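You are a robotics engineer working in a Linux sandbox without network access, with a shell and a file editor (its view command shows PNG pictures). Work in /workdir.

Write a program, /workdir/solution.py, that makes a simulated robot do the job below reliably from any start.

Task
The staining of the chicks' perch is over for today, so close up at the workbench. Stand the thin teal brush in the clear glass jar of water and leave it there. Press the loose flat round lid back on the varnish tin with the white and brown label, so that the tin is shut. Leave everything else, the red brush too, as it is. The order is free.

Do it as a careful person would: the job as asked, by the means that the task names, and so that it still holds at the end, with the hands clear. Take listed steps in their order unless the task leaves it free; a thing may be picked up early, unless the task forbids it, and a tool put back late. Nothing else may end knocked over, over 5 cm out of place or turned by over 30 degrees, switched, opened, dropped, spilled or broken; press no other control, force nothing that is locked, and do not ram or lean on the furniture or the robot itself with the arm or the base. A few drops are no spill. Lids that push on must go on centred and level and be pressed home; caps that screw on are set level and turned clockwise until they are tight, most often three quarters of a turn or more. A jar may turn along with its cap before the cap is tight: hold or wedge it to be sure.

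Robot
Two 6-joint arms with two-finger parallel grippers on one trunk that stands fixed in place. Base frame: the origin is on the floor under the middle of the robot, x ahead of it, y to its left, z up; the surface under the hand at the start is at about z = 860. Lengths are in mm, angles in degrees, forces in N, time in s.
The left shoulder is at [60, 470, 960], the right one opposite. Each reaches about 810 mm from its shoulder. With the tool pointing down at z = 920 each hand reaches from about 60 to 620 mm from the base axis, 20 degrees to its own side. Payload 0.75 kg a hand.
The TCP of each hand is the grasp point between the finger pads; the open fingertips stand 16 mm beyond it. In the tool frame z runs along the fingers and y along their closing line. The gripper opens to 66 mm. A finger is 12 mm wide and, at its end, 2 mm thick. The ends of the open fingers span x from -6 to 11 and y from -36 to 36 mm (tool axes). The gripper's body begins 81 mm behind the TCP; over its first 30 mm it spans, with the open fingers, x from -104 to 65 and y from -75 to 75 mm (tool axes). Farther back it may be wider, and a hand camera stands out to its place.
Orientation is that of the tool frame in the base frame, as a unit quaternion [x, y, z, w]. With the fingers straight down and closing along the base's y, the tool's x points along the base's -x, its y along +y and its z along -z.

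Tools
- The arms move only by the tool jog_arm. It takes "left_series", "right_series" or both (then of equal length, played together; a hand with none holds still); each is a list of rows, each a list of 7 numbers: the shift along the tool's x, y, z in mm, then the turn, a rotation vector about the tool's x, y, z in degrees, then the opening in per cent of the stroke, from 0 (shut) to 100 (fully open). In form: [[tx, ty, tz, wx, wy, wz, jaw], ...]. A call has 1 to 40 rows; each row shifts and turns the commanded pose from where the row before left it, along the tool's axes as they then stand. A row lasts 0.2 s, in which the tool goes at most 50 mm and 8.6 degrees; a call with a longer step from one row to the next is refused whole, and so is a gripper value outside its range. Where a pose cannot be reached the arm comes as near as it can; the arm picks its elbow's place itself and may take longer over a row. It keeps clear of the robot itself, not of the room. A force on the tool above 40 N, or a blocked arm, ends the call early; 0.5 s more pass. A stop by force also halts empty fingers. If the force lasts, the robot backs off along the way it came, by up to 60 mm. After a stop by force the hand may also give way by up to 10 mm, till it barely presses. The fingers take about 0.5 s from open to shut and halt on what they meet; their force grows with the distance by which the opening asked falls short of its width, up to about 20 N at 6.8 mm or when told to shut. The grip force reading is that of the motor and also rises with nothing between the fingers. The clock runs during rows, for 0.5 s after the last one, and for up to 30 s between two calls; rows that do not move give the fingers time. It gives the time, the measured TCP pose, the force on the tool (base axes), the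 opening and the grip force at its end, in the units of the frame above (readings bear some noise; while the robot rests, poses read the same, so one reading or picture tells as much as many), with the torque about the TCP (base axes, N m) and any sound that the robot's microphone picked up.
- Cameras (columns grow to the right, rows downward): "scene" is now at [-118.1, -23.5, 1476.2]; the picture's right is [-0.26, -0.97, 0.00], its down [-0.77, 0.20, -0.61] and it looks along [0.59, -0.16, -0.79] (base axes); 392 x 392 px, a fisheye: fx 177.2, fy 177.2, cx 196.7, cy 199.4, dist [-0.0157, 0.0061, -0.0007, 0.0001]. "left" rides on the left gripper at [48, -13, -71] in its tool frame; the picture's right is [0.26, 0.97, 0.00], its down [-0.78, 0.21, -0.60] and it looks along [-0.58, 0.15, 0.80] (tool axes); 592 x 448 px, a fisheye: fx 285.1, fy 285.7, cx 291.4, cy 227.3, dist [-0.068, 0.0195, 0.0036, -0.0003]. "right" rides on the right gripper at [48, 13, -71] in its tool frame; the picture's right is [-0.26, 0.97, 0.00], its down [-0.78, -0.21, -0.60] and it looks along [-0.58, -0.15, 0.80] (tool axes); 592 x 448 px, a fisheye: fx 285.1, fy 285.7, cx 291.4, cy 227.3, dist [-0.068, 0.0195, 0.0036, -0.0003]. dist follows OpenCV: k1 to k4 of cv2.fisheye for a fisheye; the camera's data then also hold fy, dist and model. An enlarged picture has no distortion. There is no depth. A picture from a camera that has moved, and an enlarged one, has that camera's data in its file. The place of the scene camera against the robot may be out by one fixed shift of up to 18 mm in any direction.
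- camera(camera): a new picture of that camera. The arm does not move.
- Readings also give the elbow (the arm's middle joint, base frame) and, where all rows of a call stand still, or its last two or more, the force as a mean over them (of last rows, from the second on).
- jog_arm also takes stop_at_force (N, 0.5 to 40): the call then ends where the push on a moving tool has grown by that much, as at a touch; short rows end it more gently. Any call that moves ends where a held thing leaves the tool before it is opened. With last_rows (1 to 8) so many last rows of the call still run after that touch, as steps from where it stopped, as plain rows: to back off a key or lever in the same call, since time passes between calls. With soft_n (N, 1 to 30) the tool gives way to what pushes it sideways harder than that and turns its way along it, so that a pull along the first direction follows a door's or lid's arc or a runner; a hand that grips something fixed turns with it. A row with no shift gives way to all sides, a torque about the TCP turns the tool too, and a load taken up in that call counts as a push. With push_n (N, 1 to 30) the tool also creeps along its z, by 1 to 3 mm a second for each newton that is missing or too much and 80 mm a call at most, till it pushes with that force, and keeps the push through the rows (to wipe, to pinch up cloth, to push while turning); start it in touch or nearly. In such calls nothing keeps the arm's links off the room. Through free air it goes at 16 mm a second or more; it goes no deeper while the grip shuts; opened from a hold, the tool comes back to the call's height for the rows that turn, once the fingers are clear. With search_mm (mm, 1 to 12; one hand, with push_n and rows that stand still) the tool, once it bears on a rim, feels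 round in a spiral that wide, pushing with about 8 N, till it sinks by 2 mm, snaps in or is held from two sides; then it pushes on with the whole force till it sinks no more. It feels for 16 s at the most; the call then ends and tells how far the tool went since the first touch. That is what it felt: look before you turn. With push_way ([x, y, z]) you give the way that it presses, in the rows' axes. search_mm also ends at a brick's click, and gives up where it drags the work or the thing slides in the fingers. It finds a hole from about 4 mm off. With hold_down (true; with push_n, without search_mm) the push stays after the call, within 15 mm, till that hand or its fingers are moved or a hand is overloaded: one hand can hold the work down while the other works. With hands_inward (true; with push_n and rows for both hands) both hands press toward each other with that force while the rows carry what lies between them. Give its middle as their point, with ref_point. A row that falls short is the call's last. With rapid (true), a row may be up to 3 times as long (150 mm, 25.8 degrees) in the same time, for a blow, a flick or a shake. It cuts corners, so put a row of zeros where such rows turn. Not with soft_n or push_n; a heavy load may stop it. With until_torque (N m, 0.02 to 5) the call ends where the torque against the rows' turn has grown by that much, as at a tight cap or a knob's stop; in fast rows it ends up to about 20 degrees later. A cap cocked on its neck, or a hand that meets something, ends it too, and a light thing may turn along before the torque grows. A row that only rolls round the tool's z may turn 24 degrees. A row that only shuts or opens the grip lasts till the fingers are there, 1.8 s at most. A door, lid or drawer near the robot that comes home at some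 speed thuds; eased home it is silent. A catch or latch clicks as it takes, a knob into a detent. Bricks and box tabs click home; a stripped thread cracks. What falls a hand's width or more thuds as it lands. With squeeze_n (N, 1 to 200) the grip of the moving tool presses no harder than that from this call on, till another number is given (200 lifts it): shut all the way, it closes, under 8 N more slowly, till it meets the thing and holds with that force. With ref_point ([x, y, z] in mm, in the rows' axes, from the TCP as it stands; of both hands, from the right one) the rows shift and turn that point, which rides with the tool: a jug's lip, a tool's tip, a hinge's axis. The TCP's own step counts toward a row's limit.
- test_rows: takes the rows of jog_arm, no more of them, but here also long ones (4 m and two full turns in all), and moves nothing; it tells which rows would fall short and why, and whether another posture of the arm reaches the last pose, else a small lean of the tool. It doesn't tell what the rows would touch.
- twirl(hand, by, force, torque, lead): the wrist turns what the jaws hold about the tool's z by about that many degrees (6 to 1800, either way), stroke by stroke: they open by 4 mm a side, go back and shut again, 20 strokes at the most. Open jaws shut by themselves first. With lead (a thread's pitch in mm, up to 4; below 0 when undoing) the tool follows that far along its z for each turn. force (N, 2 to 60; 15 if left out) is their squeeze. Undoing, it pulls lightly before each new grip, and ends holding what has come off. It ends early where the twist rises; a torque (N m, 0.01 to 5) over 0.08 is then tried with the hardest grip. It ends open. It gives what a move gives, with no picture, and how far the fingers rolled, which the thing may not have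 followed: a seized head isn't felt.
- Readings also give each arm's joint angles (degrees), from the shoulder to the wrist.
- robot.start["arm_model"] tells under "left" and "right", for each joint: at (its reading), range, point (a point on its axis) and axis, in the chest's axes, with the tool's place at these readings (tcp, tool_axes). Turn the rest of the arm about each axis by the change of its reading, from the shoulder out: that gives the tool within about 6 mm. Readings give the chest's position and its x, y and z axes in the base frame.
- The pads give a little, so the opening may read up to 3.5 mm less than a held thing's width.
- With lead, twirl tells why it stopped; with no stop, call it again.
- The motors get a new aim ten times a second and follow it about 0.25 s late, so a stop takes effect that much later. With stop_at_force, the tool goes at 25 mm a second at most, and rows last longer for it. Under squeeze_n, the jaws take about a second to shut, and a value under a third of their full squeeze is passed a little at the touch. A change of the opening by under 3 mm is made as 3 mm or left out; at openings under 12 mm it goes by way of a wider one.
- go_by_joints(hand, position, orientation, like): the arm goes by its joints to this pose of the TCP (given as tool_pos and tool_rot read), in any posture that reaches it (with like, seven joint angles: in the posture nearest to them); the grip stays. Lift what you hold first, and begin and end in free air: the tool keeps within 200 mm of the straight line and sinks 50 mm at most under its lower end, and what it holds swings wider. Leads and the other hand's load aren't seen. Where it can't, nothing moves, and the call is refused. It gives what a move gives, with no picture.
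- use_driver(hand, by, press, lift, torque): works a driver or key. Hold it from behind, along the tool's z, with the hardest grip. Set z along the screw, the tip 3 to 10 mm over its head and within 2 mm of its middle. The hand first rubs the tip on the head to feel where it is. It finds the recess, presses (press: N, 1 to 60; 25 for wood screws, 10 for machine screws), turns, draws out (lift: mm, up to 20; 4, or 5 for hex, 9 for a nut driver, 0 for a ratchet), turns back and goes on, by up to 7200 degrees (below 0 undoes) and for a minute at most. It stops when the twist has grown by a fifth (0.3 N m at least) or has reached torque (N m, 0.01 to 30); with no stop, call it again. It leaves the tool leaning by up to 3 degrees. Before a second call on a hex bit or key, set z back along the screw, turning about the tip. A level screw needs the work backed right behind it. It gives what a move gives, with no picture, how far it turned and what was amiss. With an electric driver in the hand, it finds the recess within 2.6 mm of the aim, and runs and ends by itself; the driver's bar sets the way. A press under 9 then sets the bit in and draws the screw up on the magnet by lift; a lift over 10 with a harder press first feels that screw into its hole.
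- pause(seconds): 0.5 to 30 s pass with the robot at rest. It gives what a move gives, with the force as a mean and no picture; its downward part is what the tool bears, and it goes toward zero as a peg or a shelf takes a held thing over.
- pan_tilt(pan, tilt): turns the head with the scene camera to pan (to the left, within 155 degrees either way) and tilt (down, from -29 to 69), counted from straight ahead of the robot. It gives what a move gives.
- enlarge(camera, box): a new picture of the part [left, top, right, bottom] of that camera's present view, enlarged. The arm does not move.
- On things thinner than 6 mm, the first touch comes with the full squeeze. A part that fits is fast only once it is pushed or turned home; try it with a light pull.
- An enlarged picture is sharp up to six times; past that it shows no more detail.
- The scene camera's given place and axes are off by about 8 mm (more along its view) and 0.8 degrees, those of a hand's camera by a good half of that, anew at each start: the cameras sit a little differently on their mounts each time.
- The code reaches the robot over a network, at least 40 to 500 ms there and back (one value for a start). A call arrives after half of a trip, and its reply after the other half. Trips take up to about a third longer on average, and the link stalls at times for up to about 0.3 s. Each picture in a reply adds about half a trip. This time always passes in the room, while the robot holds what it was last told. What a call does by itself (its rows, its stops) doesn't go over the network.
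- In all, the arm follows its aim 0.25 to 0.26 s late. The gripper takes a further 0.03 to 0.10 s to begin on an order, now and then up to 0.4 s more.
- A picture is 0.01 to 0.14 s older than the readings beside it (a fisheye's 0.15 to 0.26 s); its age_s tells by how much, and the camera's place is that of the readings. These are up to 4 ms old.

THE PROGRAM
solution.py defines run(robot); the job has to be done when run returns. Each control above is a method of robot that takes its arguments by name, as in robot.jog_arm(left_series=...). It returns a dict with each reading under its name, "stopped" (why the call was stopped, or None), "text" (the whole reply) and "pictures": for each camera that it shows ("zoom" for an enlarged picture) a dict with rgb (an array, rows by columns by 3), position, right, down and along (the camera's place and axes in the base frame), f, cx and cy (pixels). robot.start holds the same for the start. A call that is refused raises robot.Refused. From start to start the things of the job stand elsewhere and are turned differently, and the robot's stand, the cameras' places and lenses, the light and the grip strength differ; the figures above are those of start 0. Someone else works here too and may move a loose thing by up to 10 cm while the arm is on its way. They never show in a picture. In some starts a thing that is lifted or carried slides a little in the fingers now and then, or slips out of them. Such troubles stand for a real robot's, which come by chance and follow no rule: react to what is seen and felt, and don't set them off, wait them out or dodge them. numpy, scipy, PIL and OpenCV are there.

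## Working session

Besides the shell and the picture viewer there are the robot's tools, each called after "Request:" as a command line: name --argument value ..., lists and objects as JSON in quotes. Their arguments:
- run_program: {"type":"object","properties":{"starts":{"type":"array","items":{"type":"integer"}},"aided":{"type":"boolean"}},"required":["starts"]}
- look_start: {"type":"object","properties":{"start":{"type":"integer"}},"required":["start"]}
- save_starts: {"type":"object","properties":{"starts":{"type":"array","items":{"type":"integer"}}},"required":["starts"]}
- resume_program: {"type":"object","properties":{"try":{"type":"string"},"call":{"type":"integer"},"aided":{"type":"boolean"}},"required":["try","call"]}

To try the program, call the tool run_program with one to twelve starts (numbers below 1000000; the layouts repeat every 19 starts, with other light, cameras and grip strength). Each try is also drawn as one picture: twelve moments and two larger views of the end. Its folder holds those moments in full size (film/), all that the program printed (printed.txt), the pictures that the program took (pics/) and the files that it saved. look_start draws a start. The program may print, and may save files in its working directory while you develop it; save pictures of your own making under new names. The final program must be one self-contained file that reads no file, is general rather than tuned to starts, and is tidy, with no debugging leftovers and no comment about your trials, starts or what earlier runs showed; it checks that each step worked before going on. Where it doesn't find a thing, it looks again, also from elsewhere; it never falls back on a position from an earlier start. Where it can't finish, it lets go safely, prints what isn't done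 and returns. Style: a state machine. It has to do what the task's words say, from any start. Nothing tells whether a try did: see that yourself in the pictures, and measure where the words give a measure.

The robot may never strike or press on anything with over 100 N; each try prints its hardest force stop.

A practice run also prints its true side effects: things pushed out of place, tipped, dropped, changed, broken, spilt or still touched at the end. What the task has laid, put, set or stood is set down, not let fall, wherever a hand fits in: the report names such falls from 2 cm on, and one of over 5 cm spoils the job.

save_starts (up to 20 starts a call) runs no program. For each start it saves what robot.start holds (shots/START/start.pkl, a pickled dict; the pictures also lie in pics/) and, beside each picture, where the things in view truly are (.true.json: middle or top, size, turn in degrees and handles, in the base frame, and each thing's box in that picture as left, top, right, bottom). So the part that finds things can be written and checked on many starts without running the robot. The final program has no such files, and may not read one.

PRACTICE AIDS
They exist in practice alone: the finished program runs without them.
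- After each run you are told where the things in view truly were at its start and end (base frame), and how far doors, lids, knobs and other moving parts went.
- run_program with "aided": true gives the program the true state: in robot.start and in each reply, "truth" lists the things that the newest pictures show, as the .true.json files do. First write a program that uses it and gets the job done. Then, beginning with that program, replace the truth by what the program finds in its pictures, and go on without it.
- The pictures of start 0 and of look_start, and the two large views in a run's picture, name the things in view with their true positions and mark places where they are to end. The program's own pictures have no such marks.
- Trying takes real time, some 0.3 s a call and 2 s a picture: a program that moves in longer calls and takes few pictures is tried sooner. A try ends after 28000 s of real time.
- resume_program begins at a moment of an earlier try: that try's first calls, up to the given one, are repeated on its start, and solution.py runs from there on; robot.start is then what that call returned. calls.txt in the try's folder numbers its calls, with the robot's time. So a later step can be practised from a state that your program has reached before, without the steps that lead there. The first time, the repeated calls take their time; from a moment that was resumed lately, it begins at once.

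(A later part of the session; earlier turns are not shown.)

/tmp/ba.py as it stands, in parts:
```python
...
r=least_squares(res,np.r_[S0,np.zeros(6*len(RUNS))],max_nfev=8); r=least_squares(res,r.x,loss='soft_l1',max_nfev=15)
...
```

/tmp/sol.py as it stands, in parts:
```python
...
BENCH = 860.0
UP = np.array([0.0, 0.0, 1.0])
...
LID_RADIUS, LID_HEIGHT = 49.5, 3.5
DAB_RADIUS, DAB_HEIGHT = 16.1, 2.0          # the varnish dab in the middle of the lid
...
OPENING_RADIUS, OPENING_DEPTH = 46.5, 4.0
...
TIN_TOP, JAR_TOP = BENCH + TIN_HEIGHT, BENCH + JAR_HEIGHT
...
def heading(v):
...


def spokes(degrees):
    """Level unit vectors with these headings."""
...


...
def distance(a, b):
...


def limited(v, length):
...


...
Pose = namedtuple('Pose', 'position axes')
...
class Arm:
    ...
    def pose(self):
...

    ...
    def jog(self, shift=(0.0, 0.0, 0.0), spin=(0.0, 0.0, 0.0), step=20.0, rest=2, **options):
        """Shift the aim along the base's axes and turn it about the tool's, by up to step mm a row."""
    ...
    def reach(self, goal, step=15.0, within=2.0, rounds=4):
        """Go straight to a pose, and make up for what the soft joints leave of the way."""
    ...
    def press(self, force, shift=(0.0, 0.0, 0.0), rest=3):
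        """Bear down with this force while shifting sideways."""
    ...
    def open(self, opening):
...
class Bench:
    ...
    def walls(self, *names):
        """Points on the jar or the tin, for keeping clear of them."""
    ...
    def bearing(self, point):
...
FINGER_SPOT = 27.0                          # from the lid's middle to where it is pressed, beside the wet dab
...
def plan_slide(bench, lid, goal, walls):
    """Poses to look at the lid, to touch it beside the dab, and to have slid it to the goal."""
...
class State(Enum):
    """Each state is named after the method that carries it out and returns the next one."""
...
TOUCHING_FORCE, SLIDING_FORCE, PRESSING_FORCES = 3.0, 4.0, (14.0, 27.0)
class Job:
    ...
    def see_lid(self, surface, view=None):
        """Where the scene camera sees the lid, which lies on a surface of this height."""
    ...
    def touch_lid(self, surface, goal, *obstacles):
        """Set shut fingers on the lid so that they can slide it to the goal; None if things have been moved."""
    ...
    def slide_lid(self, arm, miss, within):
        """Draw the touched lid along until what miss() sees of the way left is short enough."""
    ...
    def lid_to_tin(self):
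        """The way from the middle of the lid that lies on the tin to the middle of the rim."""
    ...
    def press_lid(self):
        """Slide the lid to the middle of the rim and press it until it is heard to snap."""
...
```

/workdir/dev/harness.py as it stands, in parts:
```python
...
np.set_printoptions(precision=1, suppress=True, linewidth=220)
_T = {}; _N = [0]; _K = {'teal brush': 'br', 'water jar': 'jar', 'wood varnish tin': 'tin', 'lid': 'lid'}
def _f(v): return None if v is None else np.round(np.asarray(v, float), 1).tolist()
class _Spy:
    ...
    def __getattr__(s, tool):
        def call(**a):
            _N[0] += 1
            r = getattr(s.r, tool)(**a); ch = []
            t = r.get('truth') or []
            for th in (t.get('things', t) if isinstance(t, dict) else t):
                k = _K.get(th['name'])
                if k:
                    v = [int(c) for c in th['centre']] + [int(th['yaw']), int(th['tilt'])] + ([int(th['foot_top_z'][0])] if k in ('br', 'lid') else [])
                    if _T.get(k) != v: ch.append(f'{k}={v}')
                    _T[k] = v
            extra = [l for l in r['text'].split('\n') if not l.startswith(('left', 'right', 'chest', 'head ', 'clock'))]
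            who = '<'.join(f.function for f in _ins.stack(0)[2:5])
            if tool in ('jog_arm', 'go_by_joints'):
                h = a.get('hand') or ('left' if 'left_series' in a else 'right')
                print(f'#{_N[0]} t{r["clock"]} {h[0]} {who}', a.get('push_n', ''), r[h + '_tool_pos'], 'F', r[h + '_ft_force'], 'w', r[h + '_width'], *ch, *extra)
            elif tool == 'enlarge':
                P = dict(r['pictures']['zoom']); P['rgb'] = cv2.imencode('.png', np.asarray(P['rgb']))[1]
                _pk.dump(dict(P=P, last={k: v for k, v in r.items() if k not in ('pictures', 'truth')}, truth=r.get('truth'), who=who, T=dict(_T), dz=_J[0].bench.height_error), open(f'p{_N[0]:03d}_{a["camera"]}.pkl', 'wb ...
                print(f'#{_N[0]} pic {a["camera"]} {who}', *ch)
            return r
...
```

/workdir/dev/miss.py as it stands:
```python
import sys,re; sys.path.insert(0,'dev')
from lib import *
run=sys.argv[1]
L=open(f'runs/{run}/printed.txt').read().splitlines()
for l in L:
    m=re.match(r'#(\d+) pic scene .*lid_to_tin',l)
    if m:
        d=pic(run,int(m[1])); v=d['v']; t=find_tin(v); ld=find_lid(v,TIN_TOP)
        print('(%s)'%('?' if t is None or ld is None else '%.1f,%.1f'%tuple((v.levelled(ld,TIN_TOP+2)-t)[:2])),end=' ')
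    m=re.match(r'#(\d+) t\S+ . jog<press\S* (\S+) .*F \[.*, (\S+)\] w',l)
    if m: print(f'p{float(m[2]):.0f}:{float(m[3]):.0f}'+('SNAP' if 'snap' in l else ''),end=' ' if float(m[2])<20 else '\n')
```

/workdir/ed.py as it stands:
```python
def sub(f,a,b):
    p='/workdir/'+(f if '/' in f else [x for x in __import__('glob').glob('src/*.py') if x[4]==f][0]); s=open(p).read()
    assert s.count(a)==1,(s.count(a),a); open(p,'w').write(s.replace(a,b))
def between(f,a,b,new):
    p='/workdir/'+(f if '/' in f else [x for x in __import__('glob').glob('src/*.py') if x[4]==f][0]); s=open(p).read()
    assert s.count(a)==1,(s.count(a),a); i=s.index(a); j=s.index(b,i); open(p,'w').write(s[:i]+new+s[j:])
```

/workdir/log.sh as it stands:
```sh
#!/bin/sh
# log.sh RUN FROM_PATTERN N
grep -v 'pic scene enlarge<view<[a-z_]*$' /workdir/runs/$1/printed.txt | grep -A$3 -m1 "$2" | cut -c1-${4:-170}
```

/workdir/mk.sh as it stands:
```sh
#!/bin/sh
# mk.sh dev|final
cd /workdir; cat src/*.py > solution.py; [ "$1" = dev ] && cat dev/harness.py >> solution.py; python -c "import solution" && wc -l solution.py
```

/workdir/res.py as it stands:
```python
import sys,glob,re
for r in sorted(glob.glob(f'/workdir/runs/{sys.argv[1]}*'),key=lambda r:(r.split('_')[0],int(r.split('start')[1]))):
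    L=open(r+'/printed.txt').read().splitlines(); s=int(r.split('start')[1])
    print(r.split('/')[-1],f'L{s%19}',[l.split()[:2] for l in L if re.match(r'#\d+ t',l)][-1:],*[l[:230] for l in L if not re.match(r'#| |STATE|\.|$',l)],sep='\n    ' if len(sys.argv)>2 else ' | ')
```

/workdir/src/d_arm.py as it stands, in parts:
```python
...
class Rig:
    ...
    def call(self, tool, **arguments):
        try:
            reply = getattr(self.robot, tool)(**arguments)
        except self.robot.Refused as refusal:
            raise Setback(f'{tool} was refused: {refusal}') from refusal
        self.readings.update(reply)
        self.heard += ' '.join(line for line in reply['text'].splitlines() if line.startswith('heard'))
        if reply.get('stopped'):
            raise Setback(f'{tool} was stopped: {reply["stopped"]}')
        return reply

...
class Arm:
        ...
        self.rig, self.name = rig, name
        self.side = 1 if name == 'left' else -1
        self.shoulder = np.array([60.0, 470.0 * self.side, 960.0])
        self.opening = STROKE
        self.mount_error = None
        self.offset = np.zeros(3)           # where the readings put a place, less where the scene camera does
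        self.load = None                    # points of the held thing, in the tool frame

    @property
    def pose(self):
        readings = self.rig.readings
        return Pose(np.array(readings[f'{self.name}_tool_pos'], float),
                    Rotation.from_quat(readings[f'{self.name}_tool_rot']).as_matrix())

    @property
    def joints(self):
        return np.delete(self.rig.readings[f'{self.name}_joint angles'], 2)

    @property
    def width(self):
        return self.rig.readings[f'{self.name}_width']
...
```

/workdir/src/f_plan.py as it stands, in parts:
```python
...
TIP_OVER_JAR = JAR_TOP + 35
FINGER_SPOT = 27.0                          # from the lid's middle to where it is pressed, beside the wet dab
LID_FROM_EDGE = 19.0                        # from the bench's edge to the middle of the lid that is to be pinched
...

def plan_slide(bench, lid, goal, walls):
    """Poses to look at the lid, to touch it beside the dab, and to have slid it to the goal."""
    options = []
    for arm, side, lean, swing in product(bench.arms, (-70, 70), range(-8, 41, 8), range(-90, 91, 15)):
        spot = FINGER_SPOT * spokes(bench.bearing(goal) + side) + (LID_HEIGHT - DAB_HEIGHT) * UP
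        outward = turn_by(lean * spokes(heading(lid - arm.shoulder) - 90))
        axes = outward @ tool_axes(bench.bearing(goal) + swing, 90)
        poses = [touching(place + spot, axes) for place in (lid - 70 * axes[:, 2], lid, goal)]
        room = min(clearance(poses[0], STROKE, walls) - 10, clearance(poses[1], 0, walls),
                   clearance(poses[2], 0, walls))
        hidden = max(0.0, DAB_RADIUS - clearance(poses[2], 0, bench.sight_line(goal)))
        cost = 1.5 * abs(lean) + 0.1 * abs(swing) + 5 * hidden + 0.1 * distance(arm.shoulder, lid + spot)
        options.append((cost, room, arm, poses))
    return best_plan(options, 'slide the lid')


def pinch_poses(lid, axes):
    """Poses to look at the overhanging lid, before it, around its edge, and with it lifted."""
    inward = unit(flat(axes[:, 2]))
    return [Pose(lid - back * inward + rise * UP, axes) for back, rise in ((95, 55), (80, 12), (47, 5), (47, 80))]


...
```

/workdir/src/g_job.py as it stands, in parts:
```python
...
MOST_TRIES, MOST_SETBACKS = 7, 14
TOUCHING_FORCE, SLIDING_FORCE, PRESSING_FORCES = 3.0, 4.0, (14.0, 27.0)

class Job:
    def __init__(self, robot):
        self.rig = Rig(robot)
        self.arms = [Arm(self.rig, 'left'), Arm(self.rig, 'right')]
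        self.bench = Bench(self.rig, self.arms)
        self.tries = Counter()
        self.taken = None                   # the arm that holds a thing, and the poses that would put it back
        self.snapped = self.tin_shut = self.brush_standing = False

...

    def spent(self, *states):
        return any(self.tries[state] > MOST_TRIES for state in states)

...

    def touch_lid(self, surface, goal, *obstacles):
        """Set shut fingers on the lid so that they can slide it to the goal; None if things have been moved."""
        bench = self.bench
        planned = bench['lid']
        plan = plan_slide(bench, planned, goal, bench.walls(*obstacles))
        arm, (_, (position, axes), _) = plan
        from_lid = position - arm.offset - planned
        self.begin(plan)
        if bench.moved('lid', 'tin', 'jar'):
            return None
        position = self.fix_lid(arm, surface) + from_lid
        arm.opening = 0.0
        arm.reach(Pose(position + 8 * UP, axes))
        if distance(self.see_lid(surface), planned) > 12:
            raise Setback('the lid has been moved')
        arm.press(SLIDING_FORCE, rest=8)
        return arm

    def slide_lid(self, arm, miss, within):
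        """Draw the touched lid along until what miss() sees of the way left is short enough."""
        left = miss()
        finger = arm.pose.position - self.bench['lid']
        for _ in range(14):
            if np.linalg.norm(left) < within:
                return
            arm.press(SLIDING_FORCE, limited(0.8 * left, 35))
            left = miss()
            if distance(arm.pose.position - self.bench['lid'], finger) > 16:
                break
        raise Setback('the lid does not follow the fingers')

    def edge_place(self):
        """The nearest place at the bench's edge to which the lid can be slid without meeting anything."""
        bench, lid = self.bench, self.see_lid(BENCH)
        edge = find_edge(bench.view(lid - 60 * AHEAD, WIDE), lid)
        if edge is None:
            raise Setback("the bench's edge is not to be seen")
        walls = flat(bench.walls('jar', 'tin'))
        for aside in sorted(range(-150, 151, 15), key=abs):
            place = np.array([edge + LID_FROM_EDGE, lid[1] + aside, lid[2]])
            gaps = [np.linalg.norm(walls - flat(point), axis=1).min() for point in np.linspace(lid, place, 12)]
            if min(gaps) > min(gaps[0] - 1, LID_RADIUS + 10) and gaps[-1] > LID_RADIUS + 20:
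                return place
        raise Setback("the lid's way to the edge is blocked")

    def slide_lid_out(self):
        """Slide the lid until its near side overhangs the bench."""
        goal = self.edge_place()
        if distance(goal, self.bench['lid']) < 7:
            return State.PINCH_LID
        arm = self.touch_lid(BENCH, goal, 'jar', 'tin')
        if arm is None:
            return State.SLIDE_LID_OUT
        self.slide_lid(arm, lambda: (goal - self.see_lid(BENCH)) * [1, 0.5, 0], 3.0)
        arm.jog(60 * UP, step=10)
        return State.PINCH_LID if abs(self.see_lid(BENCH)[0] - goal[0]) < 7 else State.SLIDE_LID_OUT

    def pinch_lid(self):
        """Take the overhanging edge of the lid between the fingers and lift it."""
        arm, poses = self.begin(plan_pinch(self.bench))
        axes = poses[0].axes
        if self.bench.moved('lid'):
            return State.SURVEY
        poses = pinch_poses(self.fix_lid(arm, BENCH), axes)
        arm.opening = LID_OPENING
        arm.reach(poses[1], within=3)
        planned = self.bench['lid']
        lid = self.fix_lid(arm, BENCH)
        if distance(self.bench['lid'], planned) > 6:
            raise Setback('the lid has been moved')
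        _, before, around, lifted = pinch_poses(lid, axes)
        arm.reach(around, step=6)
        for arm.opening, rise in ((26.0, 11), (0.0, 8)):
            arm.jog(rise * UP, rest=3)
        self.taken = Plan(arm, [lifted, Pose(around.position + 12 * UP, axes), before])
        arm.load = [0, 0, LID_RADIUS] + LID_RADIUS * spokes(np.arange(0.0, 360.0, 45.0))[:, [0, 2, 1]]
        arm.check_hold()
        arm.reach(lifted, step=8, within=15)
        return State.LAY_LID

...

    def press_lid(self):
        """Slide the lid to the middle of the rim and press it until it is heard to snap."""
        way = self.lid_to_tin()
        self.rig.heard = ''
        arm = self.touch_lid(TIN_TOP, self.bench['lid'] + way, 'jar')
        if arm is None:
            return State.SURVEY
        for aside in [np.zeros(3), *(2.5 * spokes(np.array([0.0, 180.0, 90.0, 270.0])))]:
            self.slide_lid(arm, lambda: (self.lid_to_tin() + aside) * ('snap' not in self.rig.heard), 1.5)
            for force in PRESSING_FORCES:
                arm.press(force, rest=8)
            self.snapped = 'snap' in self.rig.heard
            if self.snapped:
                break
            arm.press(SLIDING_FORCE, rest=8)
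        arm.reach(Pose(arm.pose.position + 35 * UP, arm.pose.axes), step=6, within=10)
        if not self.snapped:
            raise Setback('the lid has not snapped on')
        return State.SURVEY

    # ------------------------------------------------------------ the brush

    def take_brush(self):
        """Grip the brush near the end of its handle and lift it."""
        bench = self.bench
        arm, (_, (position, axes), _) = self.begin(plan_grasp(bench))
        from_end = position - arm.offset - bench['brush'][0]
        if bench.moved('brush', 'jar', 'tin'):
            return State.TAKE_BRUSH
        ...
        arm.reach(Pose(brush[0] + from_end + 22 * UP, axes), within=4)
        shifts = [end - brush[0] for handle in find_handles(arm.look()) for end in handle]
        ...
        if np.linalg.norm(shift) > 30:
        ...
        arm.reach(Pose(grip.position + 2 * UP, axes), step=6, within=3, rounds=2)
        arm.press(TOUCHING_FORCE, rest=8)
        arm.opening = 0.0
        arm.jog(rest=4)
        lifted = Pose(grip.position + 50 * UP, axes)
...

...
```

```bash
cd /workdir && python - <<'EOF'
from ed import *
sub('dev/harness.py',"'w', r[h + '_width'], *ch, *extra)","'w', r[h + '_width'], *([np.delete(r[h + '_joint angles'], 2).round().astype(int).tolist(), np.delete(a['like'], 2).round().astype(int).tolist()[3:]] if 'like' in a else []), *ch, *extra)")
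sub('f','''def plan_slide(bench, lid, goal, walls):
    """Poses to look at the lid, to touch it beside the dab, and to have slid it to the goal."""
    options = []
    for arm, side, lean, swing in product(bench.arms, (-70, 70), range(-8, 41, 8), range(-90, 91, 15)):
        spot = FINGER_SPOT * spokes(bench.bearing(goal) + side) + (LID_HEIGHT - DAB_HEIGHT) * UP
''','''def plan_slide(bench, lid, goal, sides, walls):
    """Poses to look at the lid, to touch it on one of these sides of the dab, and to have slid it to the goal."""
    options = []
    for arm, side, lean, swing in product(bench.arms, sides, range(-8, 41, 8), range(-90, 91, 15)):
        spot = FINGER_SPOT * spokes(side) + (LID_HEIGHT - DAB_HEIGHT) * UP
''')
sub('f','FINGER_SPOT = 27.0                          # from the lid\'s middle to where it is pressed, beside the wet dab','FINGER_SPOT = 25.0                          # from the lid\'s middle to where it is pressed, so that the dab stays in view')
sub('g','''    def touch_lid(self, surface, goal, *obstacles):''','''    def touch_lid(self, surface, goal, sides, walls):''')
sub('g','plan_slide(bench, planned, goal, bench.walls(*obstacles))','plan_slide(bench, planned, goal, sides, walls)')
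sub('g','''        arm.press(SLIDING_FORCE, rest=8)
        return arm
''','''        arm.press(TOUCHING_FORCE, rest=8)
        return arm
''')
between('g','    def slide_lid(self, arm, miss, within):','    def edge_place','')
between('g','''        arm = self.touch_lid(BENCH, goal, 'jar', 'tin')''','    def pinch_lid','''        arm = self.touch_lid(BENCH, goal, self.bench.bearing(goal) + np.array([-70, 70]), self.bench.walls('jar', 'tin'))
        if arm is None:
            return State.SLIDE_LID_OUT
        lid = self.see_lid(BENCH)
        finger = arm.pose.position - lid
        for _ in range(14):
            way = (goal - lid) * [1, 0.5, 0]
            if np.linalg.norm(way) < 3 or distance(arm.pose.position - lid, finger) > 16:
                break
            arm.press(SLIDING_FORCE, limited(0.8 * way, 35))
            lid = self.see_lid(BENCH)
        arm.jog(60 * UP, step=10)
        return State.PINCH_LID if abs(self.see_lid(BENCH)[0] - goal[0]) < 7 else State.SLIDE_LID_OUT

''')
between('g','    def press_lid(self):','    # ------------------------------------------------------------ the brush','''    def press_lid(self):
        """Slide the lid to the middle of the rim, bearing on it ever harder, until it is heard to snap."""
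        bench, way = self.bench, self.lid_to_tin()
        arm = self.touch_lid(TIN_TOP, bench['lid'] + way, trailing_sides(way), bench.walls('jar'))
        if arm is None:
            return State.SURVEY
        way = self.lid_to_tin()
        tin, finger = bench['tin'], arm.pose.position - bench['lid']
        for _ in range(16):
            if self.snapped or distance(bench['tin'], tin) > 3 or distance(arm.pose.position - bench['lid'], finger) > 12:
                break
            force = np.interp(np.linalg.norm(way), [1.0, 2.5, 3.5, 4.5], [FIRM_FORCE, SEATING_FORCE, SEATING_FORCE, TOUCHING_FORCE])
            arm.press(float(force), limited(0.7 * way, 15))
            way = self.lid_to_tin()
        if self.snapped:
            arm.press(FIRM_FORCE, rest=8)
        arm.reach(Pose(arm.pose.position + 35 * UP, arm.pose.axes), step=6, within=15)
        return State.SURVEY if self.snapped else State.PRESS_LID

''')
sub('g','TOUCHING_FORCE, SLIDING_FORCE, PRESSING_FORCES = 3.0, 4.0, (14.0, 27.0)','TOUCHING_FORCE, SLIDING_FORCE, SEATING_FORCE, FIRM_FORCE = 3.0, 4.0, 10.0, 18.0')
sub('g','self.snapped = self.tin_shut = self.brush_standing = False','self.tin_shut = self.brush_standing = False')
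sub('g','''    def spent(self''','''    @property
    def snapped(self):
        return 'snap' in self.rig.heard

    def spent(self''')
sub('f','''def pinch_poses''','''def trailing_sides(way):
    """Where to bear on a lid that is to go this way over the rim.

    That is behind its middle, lest the leading edge sink and catch in the opening, but still over the tin.
    """
    for aside in range(40, 121, 5):
        sides = heading(-way) + np.array([-aside, aside])
        if distance(FINGER_SPOT * spokes(sides), way) < OPENING_RADIUS:
            break
    return sides


def pinch_poses''')
sub('d','''        if reply.get('stopped'):''','''        if reply.get('stopped'):''')
EOF
./mk.sh dev
```

```text
1255 solution.py
```

Request:
run_program --starts '[0,1,2,3]' --aided true

```text
start 0: the program ran to its end; ended at 402 s after 398 calls; force stops 2, the hardest at 40 N; side effects: none; picture: runs/018_start0/film.png
truly, at the start (base frame, mm): teal brush middle [302.0, 244.0, 865.0], turned -90.0 degrees; water jar middle [415.0, 93.0, 915.0], turned 65.0 degrees; wood varnish tin middle [408.0, -257.0, 918.0], turned 91.0 degrees; lid middle [290.0, -140.0, 862.0], turned -90.0 degrees; short perch rail middle [535.0, 360.0, 879.0], turned -89.0 degrees; stain cup middle [560.0, -70.0, 896.0], turned -90.0 degrees; open stain tin middle [550.0, -440.0, 918.0], turned -90.0 degrees; right bench drawer middle [416.0, -190.0, 730.0], slid to 0.0 (shut 0.0, open 330.0)
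truly, at the end (base frame, mm): teal brush middle [402.0, 81.0, 951.0], turned 34.0 degrees; water jar middle [415.0, 93.0, 915.0], turned 65.0 degrees; wood varnish tin middle [409.0, -257.0, 918.0], turned 91.0 degrees; lid middle [409.0, -257.0, 979.0], turned -76.0 degrees; open stain tin middle [550.0, -440.0, 918.0], turned -90.0 degrees; short perch rail middle [535.0, 360.0, 879.0], turned -89.0 degrees
truly, parts that move: right bench drawer slides from 0 (shut) to 330 (open) mm: 0 at the start, 0 to 0 on the way, 0 at the end; middle bench drawer slides from 0 (shut) to 330 (open) mm: 0 at the start, 0 to 0 on the way, 0 at the end; left bench drawer slides from 0 (shut) to 330 (open) mm: 0 at the start, 0 to 0 on the way, 0 at the end
nd_held_brush [[421.1, 66.9, 1009.3], [0.1, -0.2, -1.0]]
      find_jar [413.5, 98.6, 915.0]
STATE stand_brush
  PLAN stand the brush in the jar left cost/room [10.5, 40.2] z [-0.7, -9.1, -4.1] q [28.7, 11.5, 77.2, 63.0, 68.6, -78.1] off [1.2, 3.9, 0.0]
#383 t384.9 l travel<stand_brush<w  [410.3, 90.0, 1167.2] F [-15.4, 8.0, -7.9] w 6.2 [29, 11, 78, 63, 69, -79] [63, 69, -78] br=[417, 92, 1096, 59, 96, 996] stops so far: 2, the hardest at 40 N
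#384 t386.1 l jog<reach<stand_brush  [412.2, 88.5, 1166.7] F [-15.8, 8.5, -8.6] w 6.2 br=[418, 91, 1095, 63, 96, 995] stops so far: 2, the hardest at 40 N
#385 pic scene enlarge<view<track
      find_jar [412.4, 98.0, 915.0]
#386 pic scene enlarge<view<track
      find_tin [405.6, -250.5, 918.5]
#387 pic scene enlarge<view<stand_brush br=[418, 91, 1095, 63, 96, 996]
      find_held_brush [[409.3, 106.9, 1005.0], [0.0, 0.1, -1.0]]
      find_jar [413.2, 98.5, 915.0]
#388 t391.4 l jog<reach<stand_brush  [415.9, 84.2, 1035.4] F [2.2, 0.6, 8.7] w 6.2 br=[425, 85, 964, 56, 96, 865] stops so far: 2, the hardest at 40 N
#389 t392.8 l jog<reach<stand_brush  [415.9, 84.4, 1034.9] F [9.3, -6.1, 12.7] w 6.2 br=[425, 85, 964, 55, 96, 864] stops so far: 2, the hardest at 40 N
#390 t394.2 l jog<open<stand_brush  [416.0, 87.7, 1022.5] F [3.0, -1.3, 3.6] w 26.4 br=[402, 81, 951, 34, 121, 864] stops so far: 2, the hardest at 40 N
#391 t396.6 l jog<stand_brush<w  [424.1, 129.5, 1032.4] F [16.6, -8.3, -1.5] w 26.4 stops so far: 2, the hardest at 40 N
STATE survey
#392 t398.1 l travel<park<survey  [382.6, 284.3, 1079.4] F [-0.5, -0.8, -8.5] w 26.4 [12, -1, 95, 36, 87, -52] [36, 87, -51] stops so far: 2, the hardest at 40 N
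#393 t399.5 l travel<park<survey  [303.9, 468.5, 1150.0] F [0.7, 0.1, -8.9] w 26.4 [0, -18, 91, 0, 109, 0] [0, 109, 0] stops so far: 2, the hardest at 40 N
#394 t401.1 l jog<open<park  [303.6, 469.7, 1150.6] F [1.1, -1.1, -6.9] w 66.0 stops so far: 2, the hardest at 40 N
#395 pic scene enlarge<view<track
      find_tin [405.6, -250.5, 918.5]
#396 pic scene enlarge<view<track
      find_jar [414.2, 98.2, 915.0]
#397 pic scene enlarge<view<track
      find_lid [409.9, -252.2, 975.7]
#398 pic scene enlarge<view<survey
      brush_in_jar 1.0
Done: the tin is shut and the teal brush stands in the jar.
END {'survey': 10, 'slide_lid_out': 4, 'recover': 7, 'take_brush': 7, 'stand_brush': 6} {'br': [402, 81, 951, 34, 121, 864], 'jar': [415, 93, 915, 65, 0], 'tin': [409, -257, 918, 91, 0], 'lid': [409, -257, 979, -76, 0, 978]}

start 1: the program ran to its end; ended at 165 s after 205 calls; force stops 0; side effects: teal brush is still touched; picture: runs/018_start1/film.png
truly, at the start (base frame, mm): teal brush middle [270.0, 246.0, 865.0], turned -134.0 degrees; water jar middle [423.0, 247.0, 915.0], turned 178.0 degrees; wood varnish tin middle [409.0, 37.0, 918.0], turned 165.0 degrees; open stain tin middle [550.0, -340.0, 918.0], turned -90.0 degrees; lid middle [290.0, -40.0, 862.0], turned -90.0 degrees
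truly, at the end (base frame, mm): teal brush middle [502.0, 232.0, 1087.0], turned -143.0 degrees; water jar middle [423.0, 247.0, 915.0], turned 178.0 degrees; wood varnish tin middle [410.0, 36.0, 918.0], turned 165.0 degrees; lid middle [410.0, 36.0, 979.0], turned -50.0 degrees; red brush middle [650.0, 230.0, 865.0], turned -86.0 degrees; short perch rail middle [535.0, 460.0, 879.0], turned -89.0 degrees; wide paint brush middle [715.0, 220.0, 868.0], turned -87.0 degrees; stain cup middle [560.0, 30.0, 896.0], turned -90.0 degrees; sanding block middle [685.0, 470.0, 875.0], turned -96.0 degrees; open stain tin middle [550.0, -340.0, 918.0], turned -90.0 degrees; middle bench drawer middle [416.0, 370.0, 730.0], slid to 0.0 (shut 0.0, open 330.0); wing nut middle [800.0, 460.0, 870.0], turned -50.0 degrees; steel parts dish middle [870.0, 310.0, 881.0], turned -90.0 degrees; wing nut middle [780.0, 520.0, 870.0], turned -90.0 degrees
truly, parts that move: middle bench drawer slides from 0 (shut) to 330 (open) mm: 0 at the start, 0 to 0 on the way, 0 at the end; right bench drawer slides from 0 (shut) to 330 (open) mm: 0 at the start, 0 to 0 on the way, 0 at the end
moved
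recover: go_by_joints was refused: it found no way there; nothing moved
STATE survey
survey: go_by_joints was refused: it found no way there; nothing moved
STATE recover
recover: go_by_joints was refused: it found no way there; nothing moved
recover: go_by_joints was refused: it found no way there; nothing moved
STATE survey
survey: go_by_joints was refused: it found no way there; nothing moved
STATE recover
recover: go_by_joints was refused: it found no way there; nothing moved
recover: go_by_joints was refused: it found no way there; nothing moved
STATE survey
survey: go_by_joints was refused: it found no way there; nothing moved
STATE recover
recover: go_by_joints was refused: it found no way there; nothing moved
recover: go_by_joints was refused: it found no way there; nothing moved
STATE survey
survey: go_by_joints was refused: it found no way there; nothing moved
STATE recover
recover: go_by_joints was refused: it found no way there; nothing moved
recover: go_by_joints was refused: it found no way there; nothing moved
STATE survey
survey: go_by_joints was refused: it found no way there; nothing moved
STATE recover
recover: go_by_joints was refused: it found no way there; nothing moved
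recover: go_by_joints was refused: it found no way there; nothing moved
STATE survey
survey: go_by_joints was refused: it found no way there; nothing moved
STATE recover
recover: go_by_joints was refused: it found no way there; nothing moved
recover: go_by_joints was refused: it found no way there; nothing moved
STATE survey
survey: go_by_joints was refused: it found no way there; nothing moved
STATE recover
recover: go_by_joints was refused: it found no way there; nothing moved
recover: go_by_joints was refused: it found no way there; nothing moved
STATE survey
survey: go_by_joints was refused: it found no way there; nothing moved
STATE recover
recover: go_by_joints was refused: it found no way there; nothing moved
recover: go_by_joints was refused: it found no way there; nothing moved
STATE survey
survey: go_by_joints was refused: it found no way there; nothing moved
STATE recover
recover: go_by_joints was refused: it found no way there; nothing moved
recover: go_by_joints was refused: it found no way there; nothing moved
Not done: the teal brush does not stand in the jar.
END {'survey': 15, 'stand_brush': 2, 'recover': 14} {'br': [503, 233, 1088, -142, 73, 1014], 'jar': [423, 247, 915, 178, 0], 'tin': [410, 36, 918, 165, 0], 'lid': [410, 36, 979, -50, 0, 978]}

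start 2: the program ran to its end; ended at 174 s after 156 calls; force stops 0; side effects: none; picture: runs/018_start2/film.png
truly, at the start (base frame, mm): teal brush middle [256.0, 140.0, 865.0], turned 125.0 degrees; water jar middle [414.0, 111.0, 915.0], turned -163.0 degrees; wood varnish tin middle [457.0, -210.0, 918.0], turned -73.0 degrees; lid middle [290.0, -140.0, 862.0], turned -90.0 degrees; stain cup middle [560.0, -70.0, 896.0], turned -90.0 degrees
truly, at the end (base frame, mm): teal brush middle [411.0, 87.0, 959.0], turned 83.0 degrees; water jar middle [414.0, 111.0, 915.0], turned -163.0 degrees; wood varnish tin middle [458.0, -210.0, 918.0], turned -73.0 degrees; open stain tin middle [550.0, -440.0, 918.0], turned -90.0 degrees; lid middle [458.0, -210.0, 979.0], turned -69.0 degrees; short perch rail middle [535.0, 360.0, 879.0], turned -89.0 degrees
truly, parts that move: right bench drawer slides from 0 (shut) to 330 (open) mm: 0 at the start, 0 to 0 on the way, 0 at the end; middle bench drawer slides from 0 (shut) to 330 (open) mm: 0 at the start, 0 to 0 on the way, 0 at the end
9, 5] [-1, 59, 5] br=[254, 144, 1032, 125, 17, 997]
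#137 t151.5 l travel<stand_brush<w  [275.7, 87.0, 1120.9] F [-11.7, 9.0, -6.9] w 6.5 [43, -4, 98, 48, 64, -51] [49, 64, -52] br=[261, 132, 1066, 104, 42, 1000]
#138 t152.9 l travel<stand_brush<w  [316.3, 82.7, 1154.5] F [-12.6, 6.0, -6.1] w 6.5 [34, 0, 98, 73, 66, -80] [74, 67, -80] br=[306, 105, 1086, 98, 61, 997]
#139 t154.2 l travel<stand_brush<w  [401.3, 100.6, 1170.6] F [-4.1, -0.4, 3.4] w 6.5 [26, 8, 98, 98, 69, -108] [99, 69, -109] br=[397, 93, 1099, 80, 82, 1000]
#140 t155.4 l jog<reach<stand_brush  [405.9, 100.5, 1163.5] F [-15.8, 5.7, -3.2] w 6.5 br=[400, 92, 1092, 88, 82, 992]
#141 pic scene enlarge<view<track
      find_jar [403.2, 110.6, 915.0]
#142 pic scene enlarge<view<track br=[400, 92, 1092, 88, 82, 993]
      find_tin [450.9, -207.7, 918.5]
#143 pic scene enlarge<view<stand_brush
      find_held_brush [[391.3, 106.8, 993.7], [0.0, 0.1, -1.0]]
      find_jar [403.7, 110.7, 915.0]
#144 t157.8 l jog<reach<stand_brush  [418.5, 111.6, 1175.7] F [-14.4, 4.3, -3.5] w 6.5 br=[413, 102, 1104, 86, 83, 1004]
#145 pic scene enlarge<view<stand_brush
      find_held_brush [[404.7, 115.8, 1005.2], [0.0, 0.1, -1.0]]
      find_jar [403.7, 110.6, 915.0]
#146 t162.9 l jog<reach<stand_brush  [419.2, 113.0, 1041.5] F [1.6, -1.5, 6.1] w 6.5 br=[413, 104, 973, 82, 83, 873]
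#147 t164.5 l jog<open<stand_brush  [419.1, 113.2, 1041.0] F [0.5, -1.0, 5.1] w 25.5 br=[411, 87, 959, 83, 70, 864]
#148 t167.0 l jog<stand_brush<w  [424.5, 157.8, 1051.9] F [15.8, -6.1, -5.4] w 25.5
STATE survey
#149 t167.9 l travel<park<survey  [419.7, 159.4, 1070.9] F [13.2, -2.3, -5.6] w 25.5 [17, 16, 108, 100, 80, -127] [100, 80, -127]
#150 t169.7 l travel<park<survey  [348.7, 271.8, 1088.5] F [0.5, -2.6, -8.9] w 25.5 [9, -1, 100, 50, 94, -64] [50, 95, -63]
#151 t171.5 l travel<park<survey  [303.8, 468.6, 1149.6] F [1.1, -1.6, -8.0] w 25.5 [0, -18, 92, 0, 108, 0] [0, 109, 0]
#152 t173.2 l jog<open<park  [304.0, 469.4, 1150.9] F [1.9, -1.1, -7.6] w 65.5
#153 pic scene enlarge<view<track
      find_tin [450.9, -207.7, 918.5]
#154 pic scene enlarge<view<track
      find_jar [403.4, 110.8, 915.0]
#155 pic scene enlarge<view<track
      find_lid [454.6, -209.4, 975.9]
#156 pic scene enlarge<view<survey
      brush_in_jar 1.0
Done: the tin is shut and the teal brush stands in the jar.
END {'survey': 3} {'br': [411, 87, 959, 83, 70, 864], 'jar': [414, 111, 915, -163, 0], 'tin': [458, -210, 918, -73, 0], 'lid': [458, -210, 979, -69, 0, 978]}

start 3: the program ran to its end; ended at 172 s after 176 calls; force stops 0; side effects: none; picture: runs/018_start3/film.png
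truly, at the start (base frame, mm): teal brush middle [276.0, 167.0, 865.0], turned 94.0 degrees; water jar middle [414.0, 99.0, 915.0], turned -38.0 degrees; wood varnish tin middle [424.0, -155.0, 918.0], turned 174.0 degrees; lid middle [290.0, -90.0, 862.0], turned -90.0 degrees; stain cup middle [560.0, -20.0, 896.0], turned -90.0 degrees; open stain tin middle [550.0, -390.0, 918.0], turned -90.0 degrees; right bench drawer middle [416.0, -140.0, 730.0], slid to 0.0 (shut 0.0, open 330.0)
truly, at the end (base frame, mm): teal brush middle [415.0, 81.0, 951.0], turned 83.0 degrees; water jar middle [414.0, 99.0, 915.0], turned -38.0 degrees; wood varnish tin middle [424.0, -155.0, 918.0], turned 174.0 degrees; open stain tin middle [550.0, -390.0, 918.0], turned -90.0 degrees; short perch rail middle [535.0, 410.0, 879.0], turned -89.0 degrees; lid middle [424.0, -155.0, 979.0], turned -70.0 degrees
truly, parts that move: right bench drawer slides from 0 (shut) to 330 (open) mm: 0 at the start, 0 to 0 on the way, 0 at the end; middle bench drawer slides from 0 (shut) to 330 (open) mm: 0 at the start, 0 to 0 on the way, 0 at the end
[98, 69, -107] br=[408, 84, 1098, 75, 82, 999]
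#156 t148.4 l jog<reach<stand_brush  [414.8, 87.7, 1167.6] F [-14.9, 6.1, -2.5] w 6.4 br=[414, 82, 1097, 73, 83, 997]
#157 pic scene enlarge<view<track br=[414, 82, 1097, 73, 83, 998]
      find_jar [421.9, 102.1, 915.0]
#158 pic scene enlarge<view<track
      find_tin [428.6, -152.7, 918.5]
#159 pic scene enlarge<view<stand_brush
      find_held_brush [[419.8, 95.0, 1002.0], [0.0, 0.1, -1.0]]
      find_jar [422.2, 102.5, 915.0]
#160 t150.5 l jog<reach<stand_brush  [421.4, 100.9, 1169.0] F [-1.2, -2.3, 0.2] w 6.4 br=[420, 95, 1098, 76, 83, 999]
#161 t151.7 l jog<reach<stand_brush  [420.7, 102.0, 1162.0] F [17.0, -7.7, -1.0] w 6.4 br=[418, 96, 1091, 84, 82, 992]
#162 t152.8 l jog<reach<stand_brush  [418.7, 103.5, 1166.4] F [5.1, -3.5, -5.2] w 6.4 br=[417, 98, 1096, 77, 82, 996]
#163 t154.0 l jog<reach<stand_brush  [417.4, 104.1, 1169.9] F [2.9, -1.7, -7.9] w 6.4 br=[416, 98, 1099, 76, 82, 1000]
#164 pic scene enlarge<view<stand_brush
      find_held_brush [[421.5, 112.4, 1003.7], [0.0, 0.1, -1.0]]
      find_jar [422.3, 102.5, 915.0]
#165 t158.8 l jog<reach<stand_brush  [418.7, 99.3, 1052.7] F [1.0, -1.1, 5.7] w 6.4 br=[420, 92, 984, 48, 84, 885]
#166 t160.4 l jog<reach<stand_brush  [416.6, 100.4, 1032.6] F [2.5, -1.3, 6.0] w 6.4 br=[415, 94, 964, 73, 83, 865]
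#167 t162.8 l jog<open<stand_brush  [416.6, 100.5, 1032.8] F [-2.6, 0.6, 0.8] w 25.5 br=[415, 81, 951, 83, 59, 864]
#168 t165.2 l jog<stand_brush<w  [424.7, 144.0, 1038.6] F [14.1, -6.8, -6.4] w 25.5
STATE survey
#169 t166.0 l travel<park<survey  [419.0, 145.9, 1065.8] F [13.3, -4.5, -4.6] w 25.5 [18, 18, 107, 100, 80, -127] [100, 80, -127]
#170 t167.7 l travel<park<survey  [349.7, 266.3, 1087.7] F [1.6, -2.9, -8.9] w 25.5 [10, 0, 100, 50, 94, -64] [50, 94, -64]
#171 t169.5 l travel<park<survey  [304.4, 468.3, 1150.3] F [2.3, -0.3, -7.9] w 25.5 [0, -18, 91, 0, 109, 0] [0, 109, 0]
#172 t171.0 l jog<open<park  [303.9, 469.0, 1151.5] F [5.0, -1.5, -0.4] w 65.5
#173 pic scene enlarge<view<track
      find_tin [428.6, -152.7, 918.5]
#174 pic scene enlarge<view<track
      find_jar [421.9, 102.1, 915.0]
#175 pic scene enlarge<view<track
      find_lid [434.7, -154.1, 974.3]
#176 pic scene enlarge<view<survey
      brush_in_jar 1.0
Done: the tin is shut and the teal brush stands in the jar.
END {'survey': 4, 'take_brush': 2} {'br': [415, 81, 951, 83, 59, 864], 'jar': [414, 99, 915, -38, 0], 'tin': [424, -155, 918, 174, 0], 'lid': [424, -155, 979, -70, 0, 978]}
```

```bash
cd /workdir && python - <<'EOF'
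from ed import *
sub('dev/harness.py',"_T = {};","""import builtins as _b
def print(*a):
    with open('log.txt', 'a') as f: _b.print(*a, file=f)
_T = {};""")
sub('dev/harness.py',"'head ', 'clock'","'head ', 'clock', 'stops so'")
EOF
for r in runs/018*; do cp $r/printed.txt $r/log.txt; done; sed -i 's/printed.txt/log.txt/' res.py log.sh dev/miss.py
python res.py 018 1 | uniq | awk '!s[$0]++ || /^018/' | cut -c1-200; for s in 0 1 2 3; do python dev/miss.py 018_start$s; echo; done
```

```text
018_start0
    L0
    [['#394', 't401.1']]
    slide_lid_out: the lid is not where it should be
    stand_brush: go_by_joints was refused: it found no way there; nothing moved
    stand_brush: go_by_joints was stopped: stopped (left hand): the held thing left the tool; the commanded pose is now the measured one
    recover: the left hand is empty
    take_brush: jog_arm was stopped: stopped in row 1 (left hand): the force on the tool passed its limit at 40 N (the readings are from after the stop); the commanded pose is now the measured one
    take_brush: jog_arm was stopped: stopped in row 5 (left hand): the force on the tool passed its limit at 40 N (the readings are from after the stop); the commanded pose is now the measured one
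    Done: the tin is shut and the teal brush stands in the jar.
    END {'survey': 10, 'slide_lid_out': 4, 'recover': 7, 'take_brush': 7, 'stand_brush': 6} {'br': [402, 81, 951, 34, 121, 864], 'jar': [415, 93, 915, 65, 0], 'tin': [409, -257, 918, 91, 0], 'lid': [4
018_start1
    L1
    [['#164', 't161.6']]
    stand_brush: there is no room or reach to stand the brush in the jar
    recover: go_by_joints was refused: it found no way there; nothing moved
    survey: go_by_joints was refused: it found no way there; nothing moved
    Not done: the teal brush does not stand in the jar.
    END {'survey': 15, 'stand_brush': 2, 'recover': 14} {'br': [503, 233, 1088, -142, 73, 1014], 'jar': [423, 247, 915, 178, 0], 'tin': [410, 36, 918, 165, 0], 'lid': [410, 36, 979, -50, 0, 978]}
018_start2
    L2
    [['#152', 't173.2']]
    END {'survey': 3} {'br': [411, 87, 959, 83, 70, 864], 'jar': [414, 111, 915, -163, 0], 'tin': [458, -210, 918, -73, 0], 'lid': [458, -210, 979, -69, 0, 978]}
018_start3
    L3
    [['#172', 't171.0']]
    take_brush: the brush has been moved
    END {'survey': 4, 'take_brush': 2} {'br': [415, 81, 951, 83, 59, 864], 'jar': [414, 99, 915, -38, 0], 'tin': [424, -155, 918, 174, 0], 'lid': [424, -155, 979, -70, 0, 978]}
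p3:8 p4:9 p3:8 p4:8 p3:10 p4:11 p3:9 p4:11 p4:10 p4:11 (-28.3,-3.2) p3:11 (-28.8,-3.2) p3:15 (-17.7,-0.2) p3:18 (-7.5,2.2) p3:13 (-2.5,2.1) p10:22SNAP (-1.0,1.2) p18:30 p3:13 p3:8 p3:8 p3:14 p3:13 p3:11 
p3:8 p4:10 p4:11 p4:9 (-24.8,-18.6) p3:-1 (-24.7,-17.2) p3:21 (-13.4,-7.4) p3:26 (-7.0,-1.4) p3:17 (-5.3,-0.1) p3:19 (-3.2,1.0) p10:26 (-1.0,1.9) p12:9 (-0.5,2.0) p12:24 (-0.4,1.9) p13:28 (-0.3,1.8) p14:23 (-0.1,1.6) p15:26 (-0.0,1.4) p16:26 (-0.2,1.1) p17:28 (-0.1,0.7) p18:29 (-0.0,0.4) p18:29 (-0.1,0.2) p18:27 (0.0,-0.1) p18:30 (0.1,-0.4) p3:8 
p3:11 p4:10 p4:9 p4:10 (-28.0,-10.5) p3:10 (-28.0,-10.1) p3:7 (-25.3,-8.5) p3:12 (-14.1,-3.5) p3:15 (-5.5,0.6) p3:13 (-2.7,1.7) p10:21SNAP (0.2,0.0) p18:32 p3:9 
p3:8 p4:10 p4:11 p4:10 (-28.7,-4.6) p3:14 (-31.3,-5.7) p3:15 (-18.7,-3.9) p3:17 (-8.7,0.0) p3:14 (-3.6,1.3) p8:22SNAP (-1.5,0.7) p18:27 p3:11 
```

```bash
cd /workdir && grep -n "heard" runs/018_start1/log.txt | cut -c1-200; grep -E "press_lid [0-9]" runs/018_start1/log.txt | cut -c1-190|tail -13; ./log.sh 018_start1 "STATE take_brush" 50 | grep -v "pic scene"
```

```text
214:#129 t123.5 r jog<reach<press_lid  [424.0, -4.0, 996.8] F [-18.5, -18.5, -4.9] w 0.0 tin=[410, 36, 918, 165, 0] lid=[410, 36, 979, -50, 0, 978] heard: snap
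#103 t101.0 r jog<press<press_lid 3.0 [417.3, 7.3, 995.8] F [-1.4, 5.0, 18.8] w 0.0 lid=[406, 38, 979, -50, 0, 977]
#105 t102.7 r jog<press<press_lid 10.0 [419.2, 8.0, 995.6] F [5.3, 13.0, 26.0] w 0.0 tin=[409, 37, 919, 165, 0] lid=[408, 39, 979, -50, 0, 977]
#107 t104.3 r jog<press<press_lid 12.174375987072755 [419.4, 7.9, 995.7] F [-12.0, -8.1, 9.0] w 0.0 lid=[409, 39, 979, -50, 0, 977]
#109 t106.0 r jog<press<press_lid 12.305214592953929 [419.6, 7.7, 995.5] F [2.8, 11.4, 23.6] w 0.0
#111 t107.6 r jog<press<press_lid 12.8732169864968 [419.8, 7.4, 995.5] F [7.8, 18.8, 27.8] w 0.0 lid=[409, 39, 979, -49, 0, 977]
#113 t109.3 r jog<press<press_lid 13.645257235315498 [419.9, 7.1, 995.5] F [4.1, 14.3, 23.0] w 0.0
#115 t110.9 r jog<press<press_lid 14.880542995039603 [420.2, 6.8, 995.5] F [9.1, 21.0, 25.5] w 0.0 lid=[409, 38, 979, -49, 0, 977]
#117 t112.5 r jog<press<press_lid 15.767587947876187 [420.1, 6.2, 995.5] F [12.9, 23.8, 26.3] w 0.0 tin=[409, 37, 919, 165, 0] lid=[410, 38, 979, -49, 0, 977]
#119 t114.2 r jog<press<press_lid 17.230041719088856 [420.1, 6.0, 995.4] F [10.5, 23.9, 27.6] w 0.0 lid=[410, 37, 979, -49, 0, 977]
#121 t115.9 r jog<press<press_lid 18.0 [420.2, 5.7, 995.4] F [10.7, 22.3, 29.0] w 0.0 tin=[410, 37, 919, 165, 0]
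#123 t117.5 r jog<press<press_lid 18.0 [420.3, 5.1, 995.2] F [11.1, 23.5, 28.9] w 0.0
#125 t119.2 r jog<press<press_lid 18.0 [420.4, 4.8, 995.1] F [7.5, 19.7, 27.3] w 0.0 lid=[410, 37, 979, -50, 0, 977]
#127 t121.0 r jog<press<press_lid 18.0 [420.7, 4.4, 995.3] F [9.3, 22.7, 30.0] w 0.0 lid=[410, 36, 979, -50, 0, 977]
STATE take_brush
  PLAN take the brush left cost/room [138.7, 20.7] z [1.2, 1.3, -9.8] q [57.9, -2.4, 113.2, -10.2, 72.0, 107.6] off [0.0, 0.0, 0.0]
#140 t135.1 l travel<begin<take_brush  [252.7, 227.5, 1040.1] F [3.3, -4.0, 8.0] w 65.9 [58, -17, 113, -10, 72, 107] [-10, 72, 108]
#141 t136.2 l travel<begin<take_brush  [257.7, 219.3, 957.8] F [-2.8, 7.3, -1.1] w 65.9 [58, -2, 114, -10, 72, 108] [-10, 72, 108]
#142 t137.3 l jog<begin<take_brush  [257.5, 219.4, 956.5] F [-2.4, 4.7, 1.0] w 65.9
      find_brush [[356.3, 321.0, 865.0], [218.9, 177.1, 865.0]]
      find_jar None
      find_jar None
      find_jar None
      find_jar None
      find_tin [427.1, 41.3, 918.5]
#149 pic left enlarge<look<take_brush
      find_brush [[353.6, 300.3, 865.0], [206.7, 166.0, 865.0]]
#150 t141.5 l jog<reach<take_brush  [312.3, 256.2, 901.4] F [1.7, -3.8, 7.6] w 25.9
#151 pic left enlarge<look<take_brush
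#152 t143.6 l jog<reach<take_brush  [309.7, 265.9, 880.3] F [1.7, -3.6, 6.6] w 25.9
#153 t145.9 l jog<press<take_brush 3.0 [309.8, 266.1, 878.5] F [0.6, -2.0, 7.7] w 25.6
#154 t147.7 l jog<take_brush<w  [309.7, 266.2, 878.3] F [0.7, -2.5, 3.9] w 7.0 br=[279, 238, 865, -128, 2, 859]
#155 t150.1 l jog<reach<take_brush  [304.4, 270.0, 915.3] F [-1.7, 2.6, -9.9] w 7.0 br=[272, 241, 903, -128, 1, 896]
STATE stand_brush
  PLAN stand the brush in the jar left cost/room [33.1, 8.4] z [1.6, -9.9, 0.3] q [6.4, 0.9, 112.1, -81.8, -76.3, 65.7] off [-7.5, -15.9, 0.0]
#156 t151.3 l travel<stand_brush<w  [301.8, 271.9, 1023.6] F [7.6, -9.9, 5.1] w 7.0 [46, -19, 119, -11, 64, 97] [-11, 63, 97] br=[273, 240, 1009, -129, 19, 996]
#157 t153.7 l travel<stand_brush<w  [490.7, 241.6, 1149.5] F [-4.8, -0.7, 2.5] w 7.0 [26, -11, 116, -49, -6, 84] [-46, -7, 81] br=[496, 236, 1106, -140, 75, 1030]
#158 t156.2 l travel<stand_brush<w  [425.2, 234.9, 1160.9] F [2.0, -1.6, 4.9] w 7.0 [7, -1, 112, -82, -76, 66] [-82, -76, 66] br=[458, 240, 1119, 132, 87, 1019]
#159 t157.0 l travel<stand_brush<w  [430.4, 234.3, 1147.4] F [1.7, -0.7, 5.0] w 7.0 [7, 1, 112, -82, -76, 66] [-82, -76, 66] br=[463, 239, 1104, 143, 86, 1005]
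#160 t158.2 l jog<reach<stand_brush  [431.6, 234.5, 1145.3] F [-3.2, -1.5, 2.7] w 7.0 br=[463, 239, 1102, 145, 86, 1002]
      find_jar [438.8, 249.6, 915.0]
      find_tin [427.2, 41.3, 918.5]
      find_held_brush [[453.1, 241.8, 1019.3], [0.0, 0.1, -1.0]]
      find_jar [439.6, 249.4, 915.0]
STATE stand_brush
stand_brush: there is no room or reach to stand the brush in the jar
STATE recover
#164 t161.6 l travel<put_back<recover  [500.8, 237.9, 1134.2] F [14.4, -5.9, -0.7] w 7.0 [26, -8, 115, -47, -6, 82] [-47, -6, 81] br=[503, 233, 1088, -142, 73, 1014]
recover: go_by_joints was refused: it found no way there; nothing moved
recover: go_by_joints was refused: it found no way there; nothing moved
STATE survey
survey: go_by_joints was refused: it found no way there; nothing moved
STATE recover
recover: go_by_joints was refused: it found no way there; nothing moved
recover: go_by_joints was refused: it found no way there; nothing moved
STATE survey
survey: go_by_joints was refused: it found no way there; nothing moved
STATE recover
recover: go_by_joints was refused: it found no way there; nothing moved
recover: go_by_joints was refused: it found no way there; nothing moved
STATE survey
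survey: go_by_joints was refused: it found no way there; nothing moved
STATE recover
recover: go_by_joints was refused: it found no way there; nothing moved
recover: go_by_joints was refused: it found no way there; nothing moved
```

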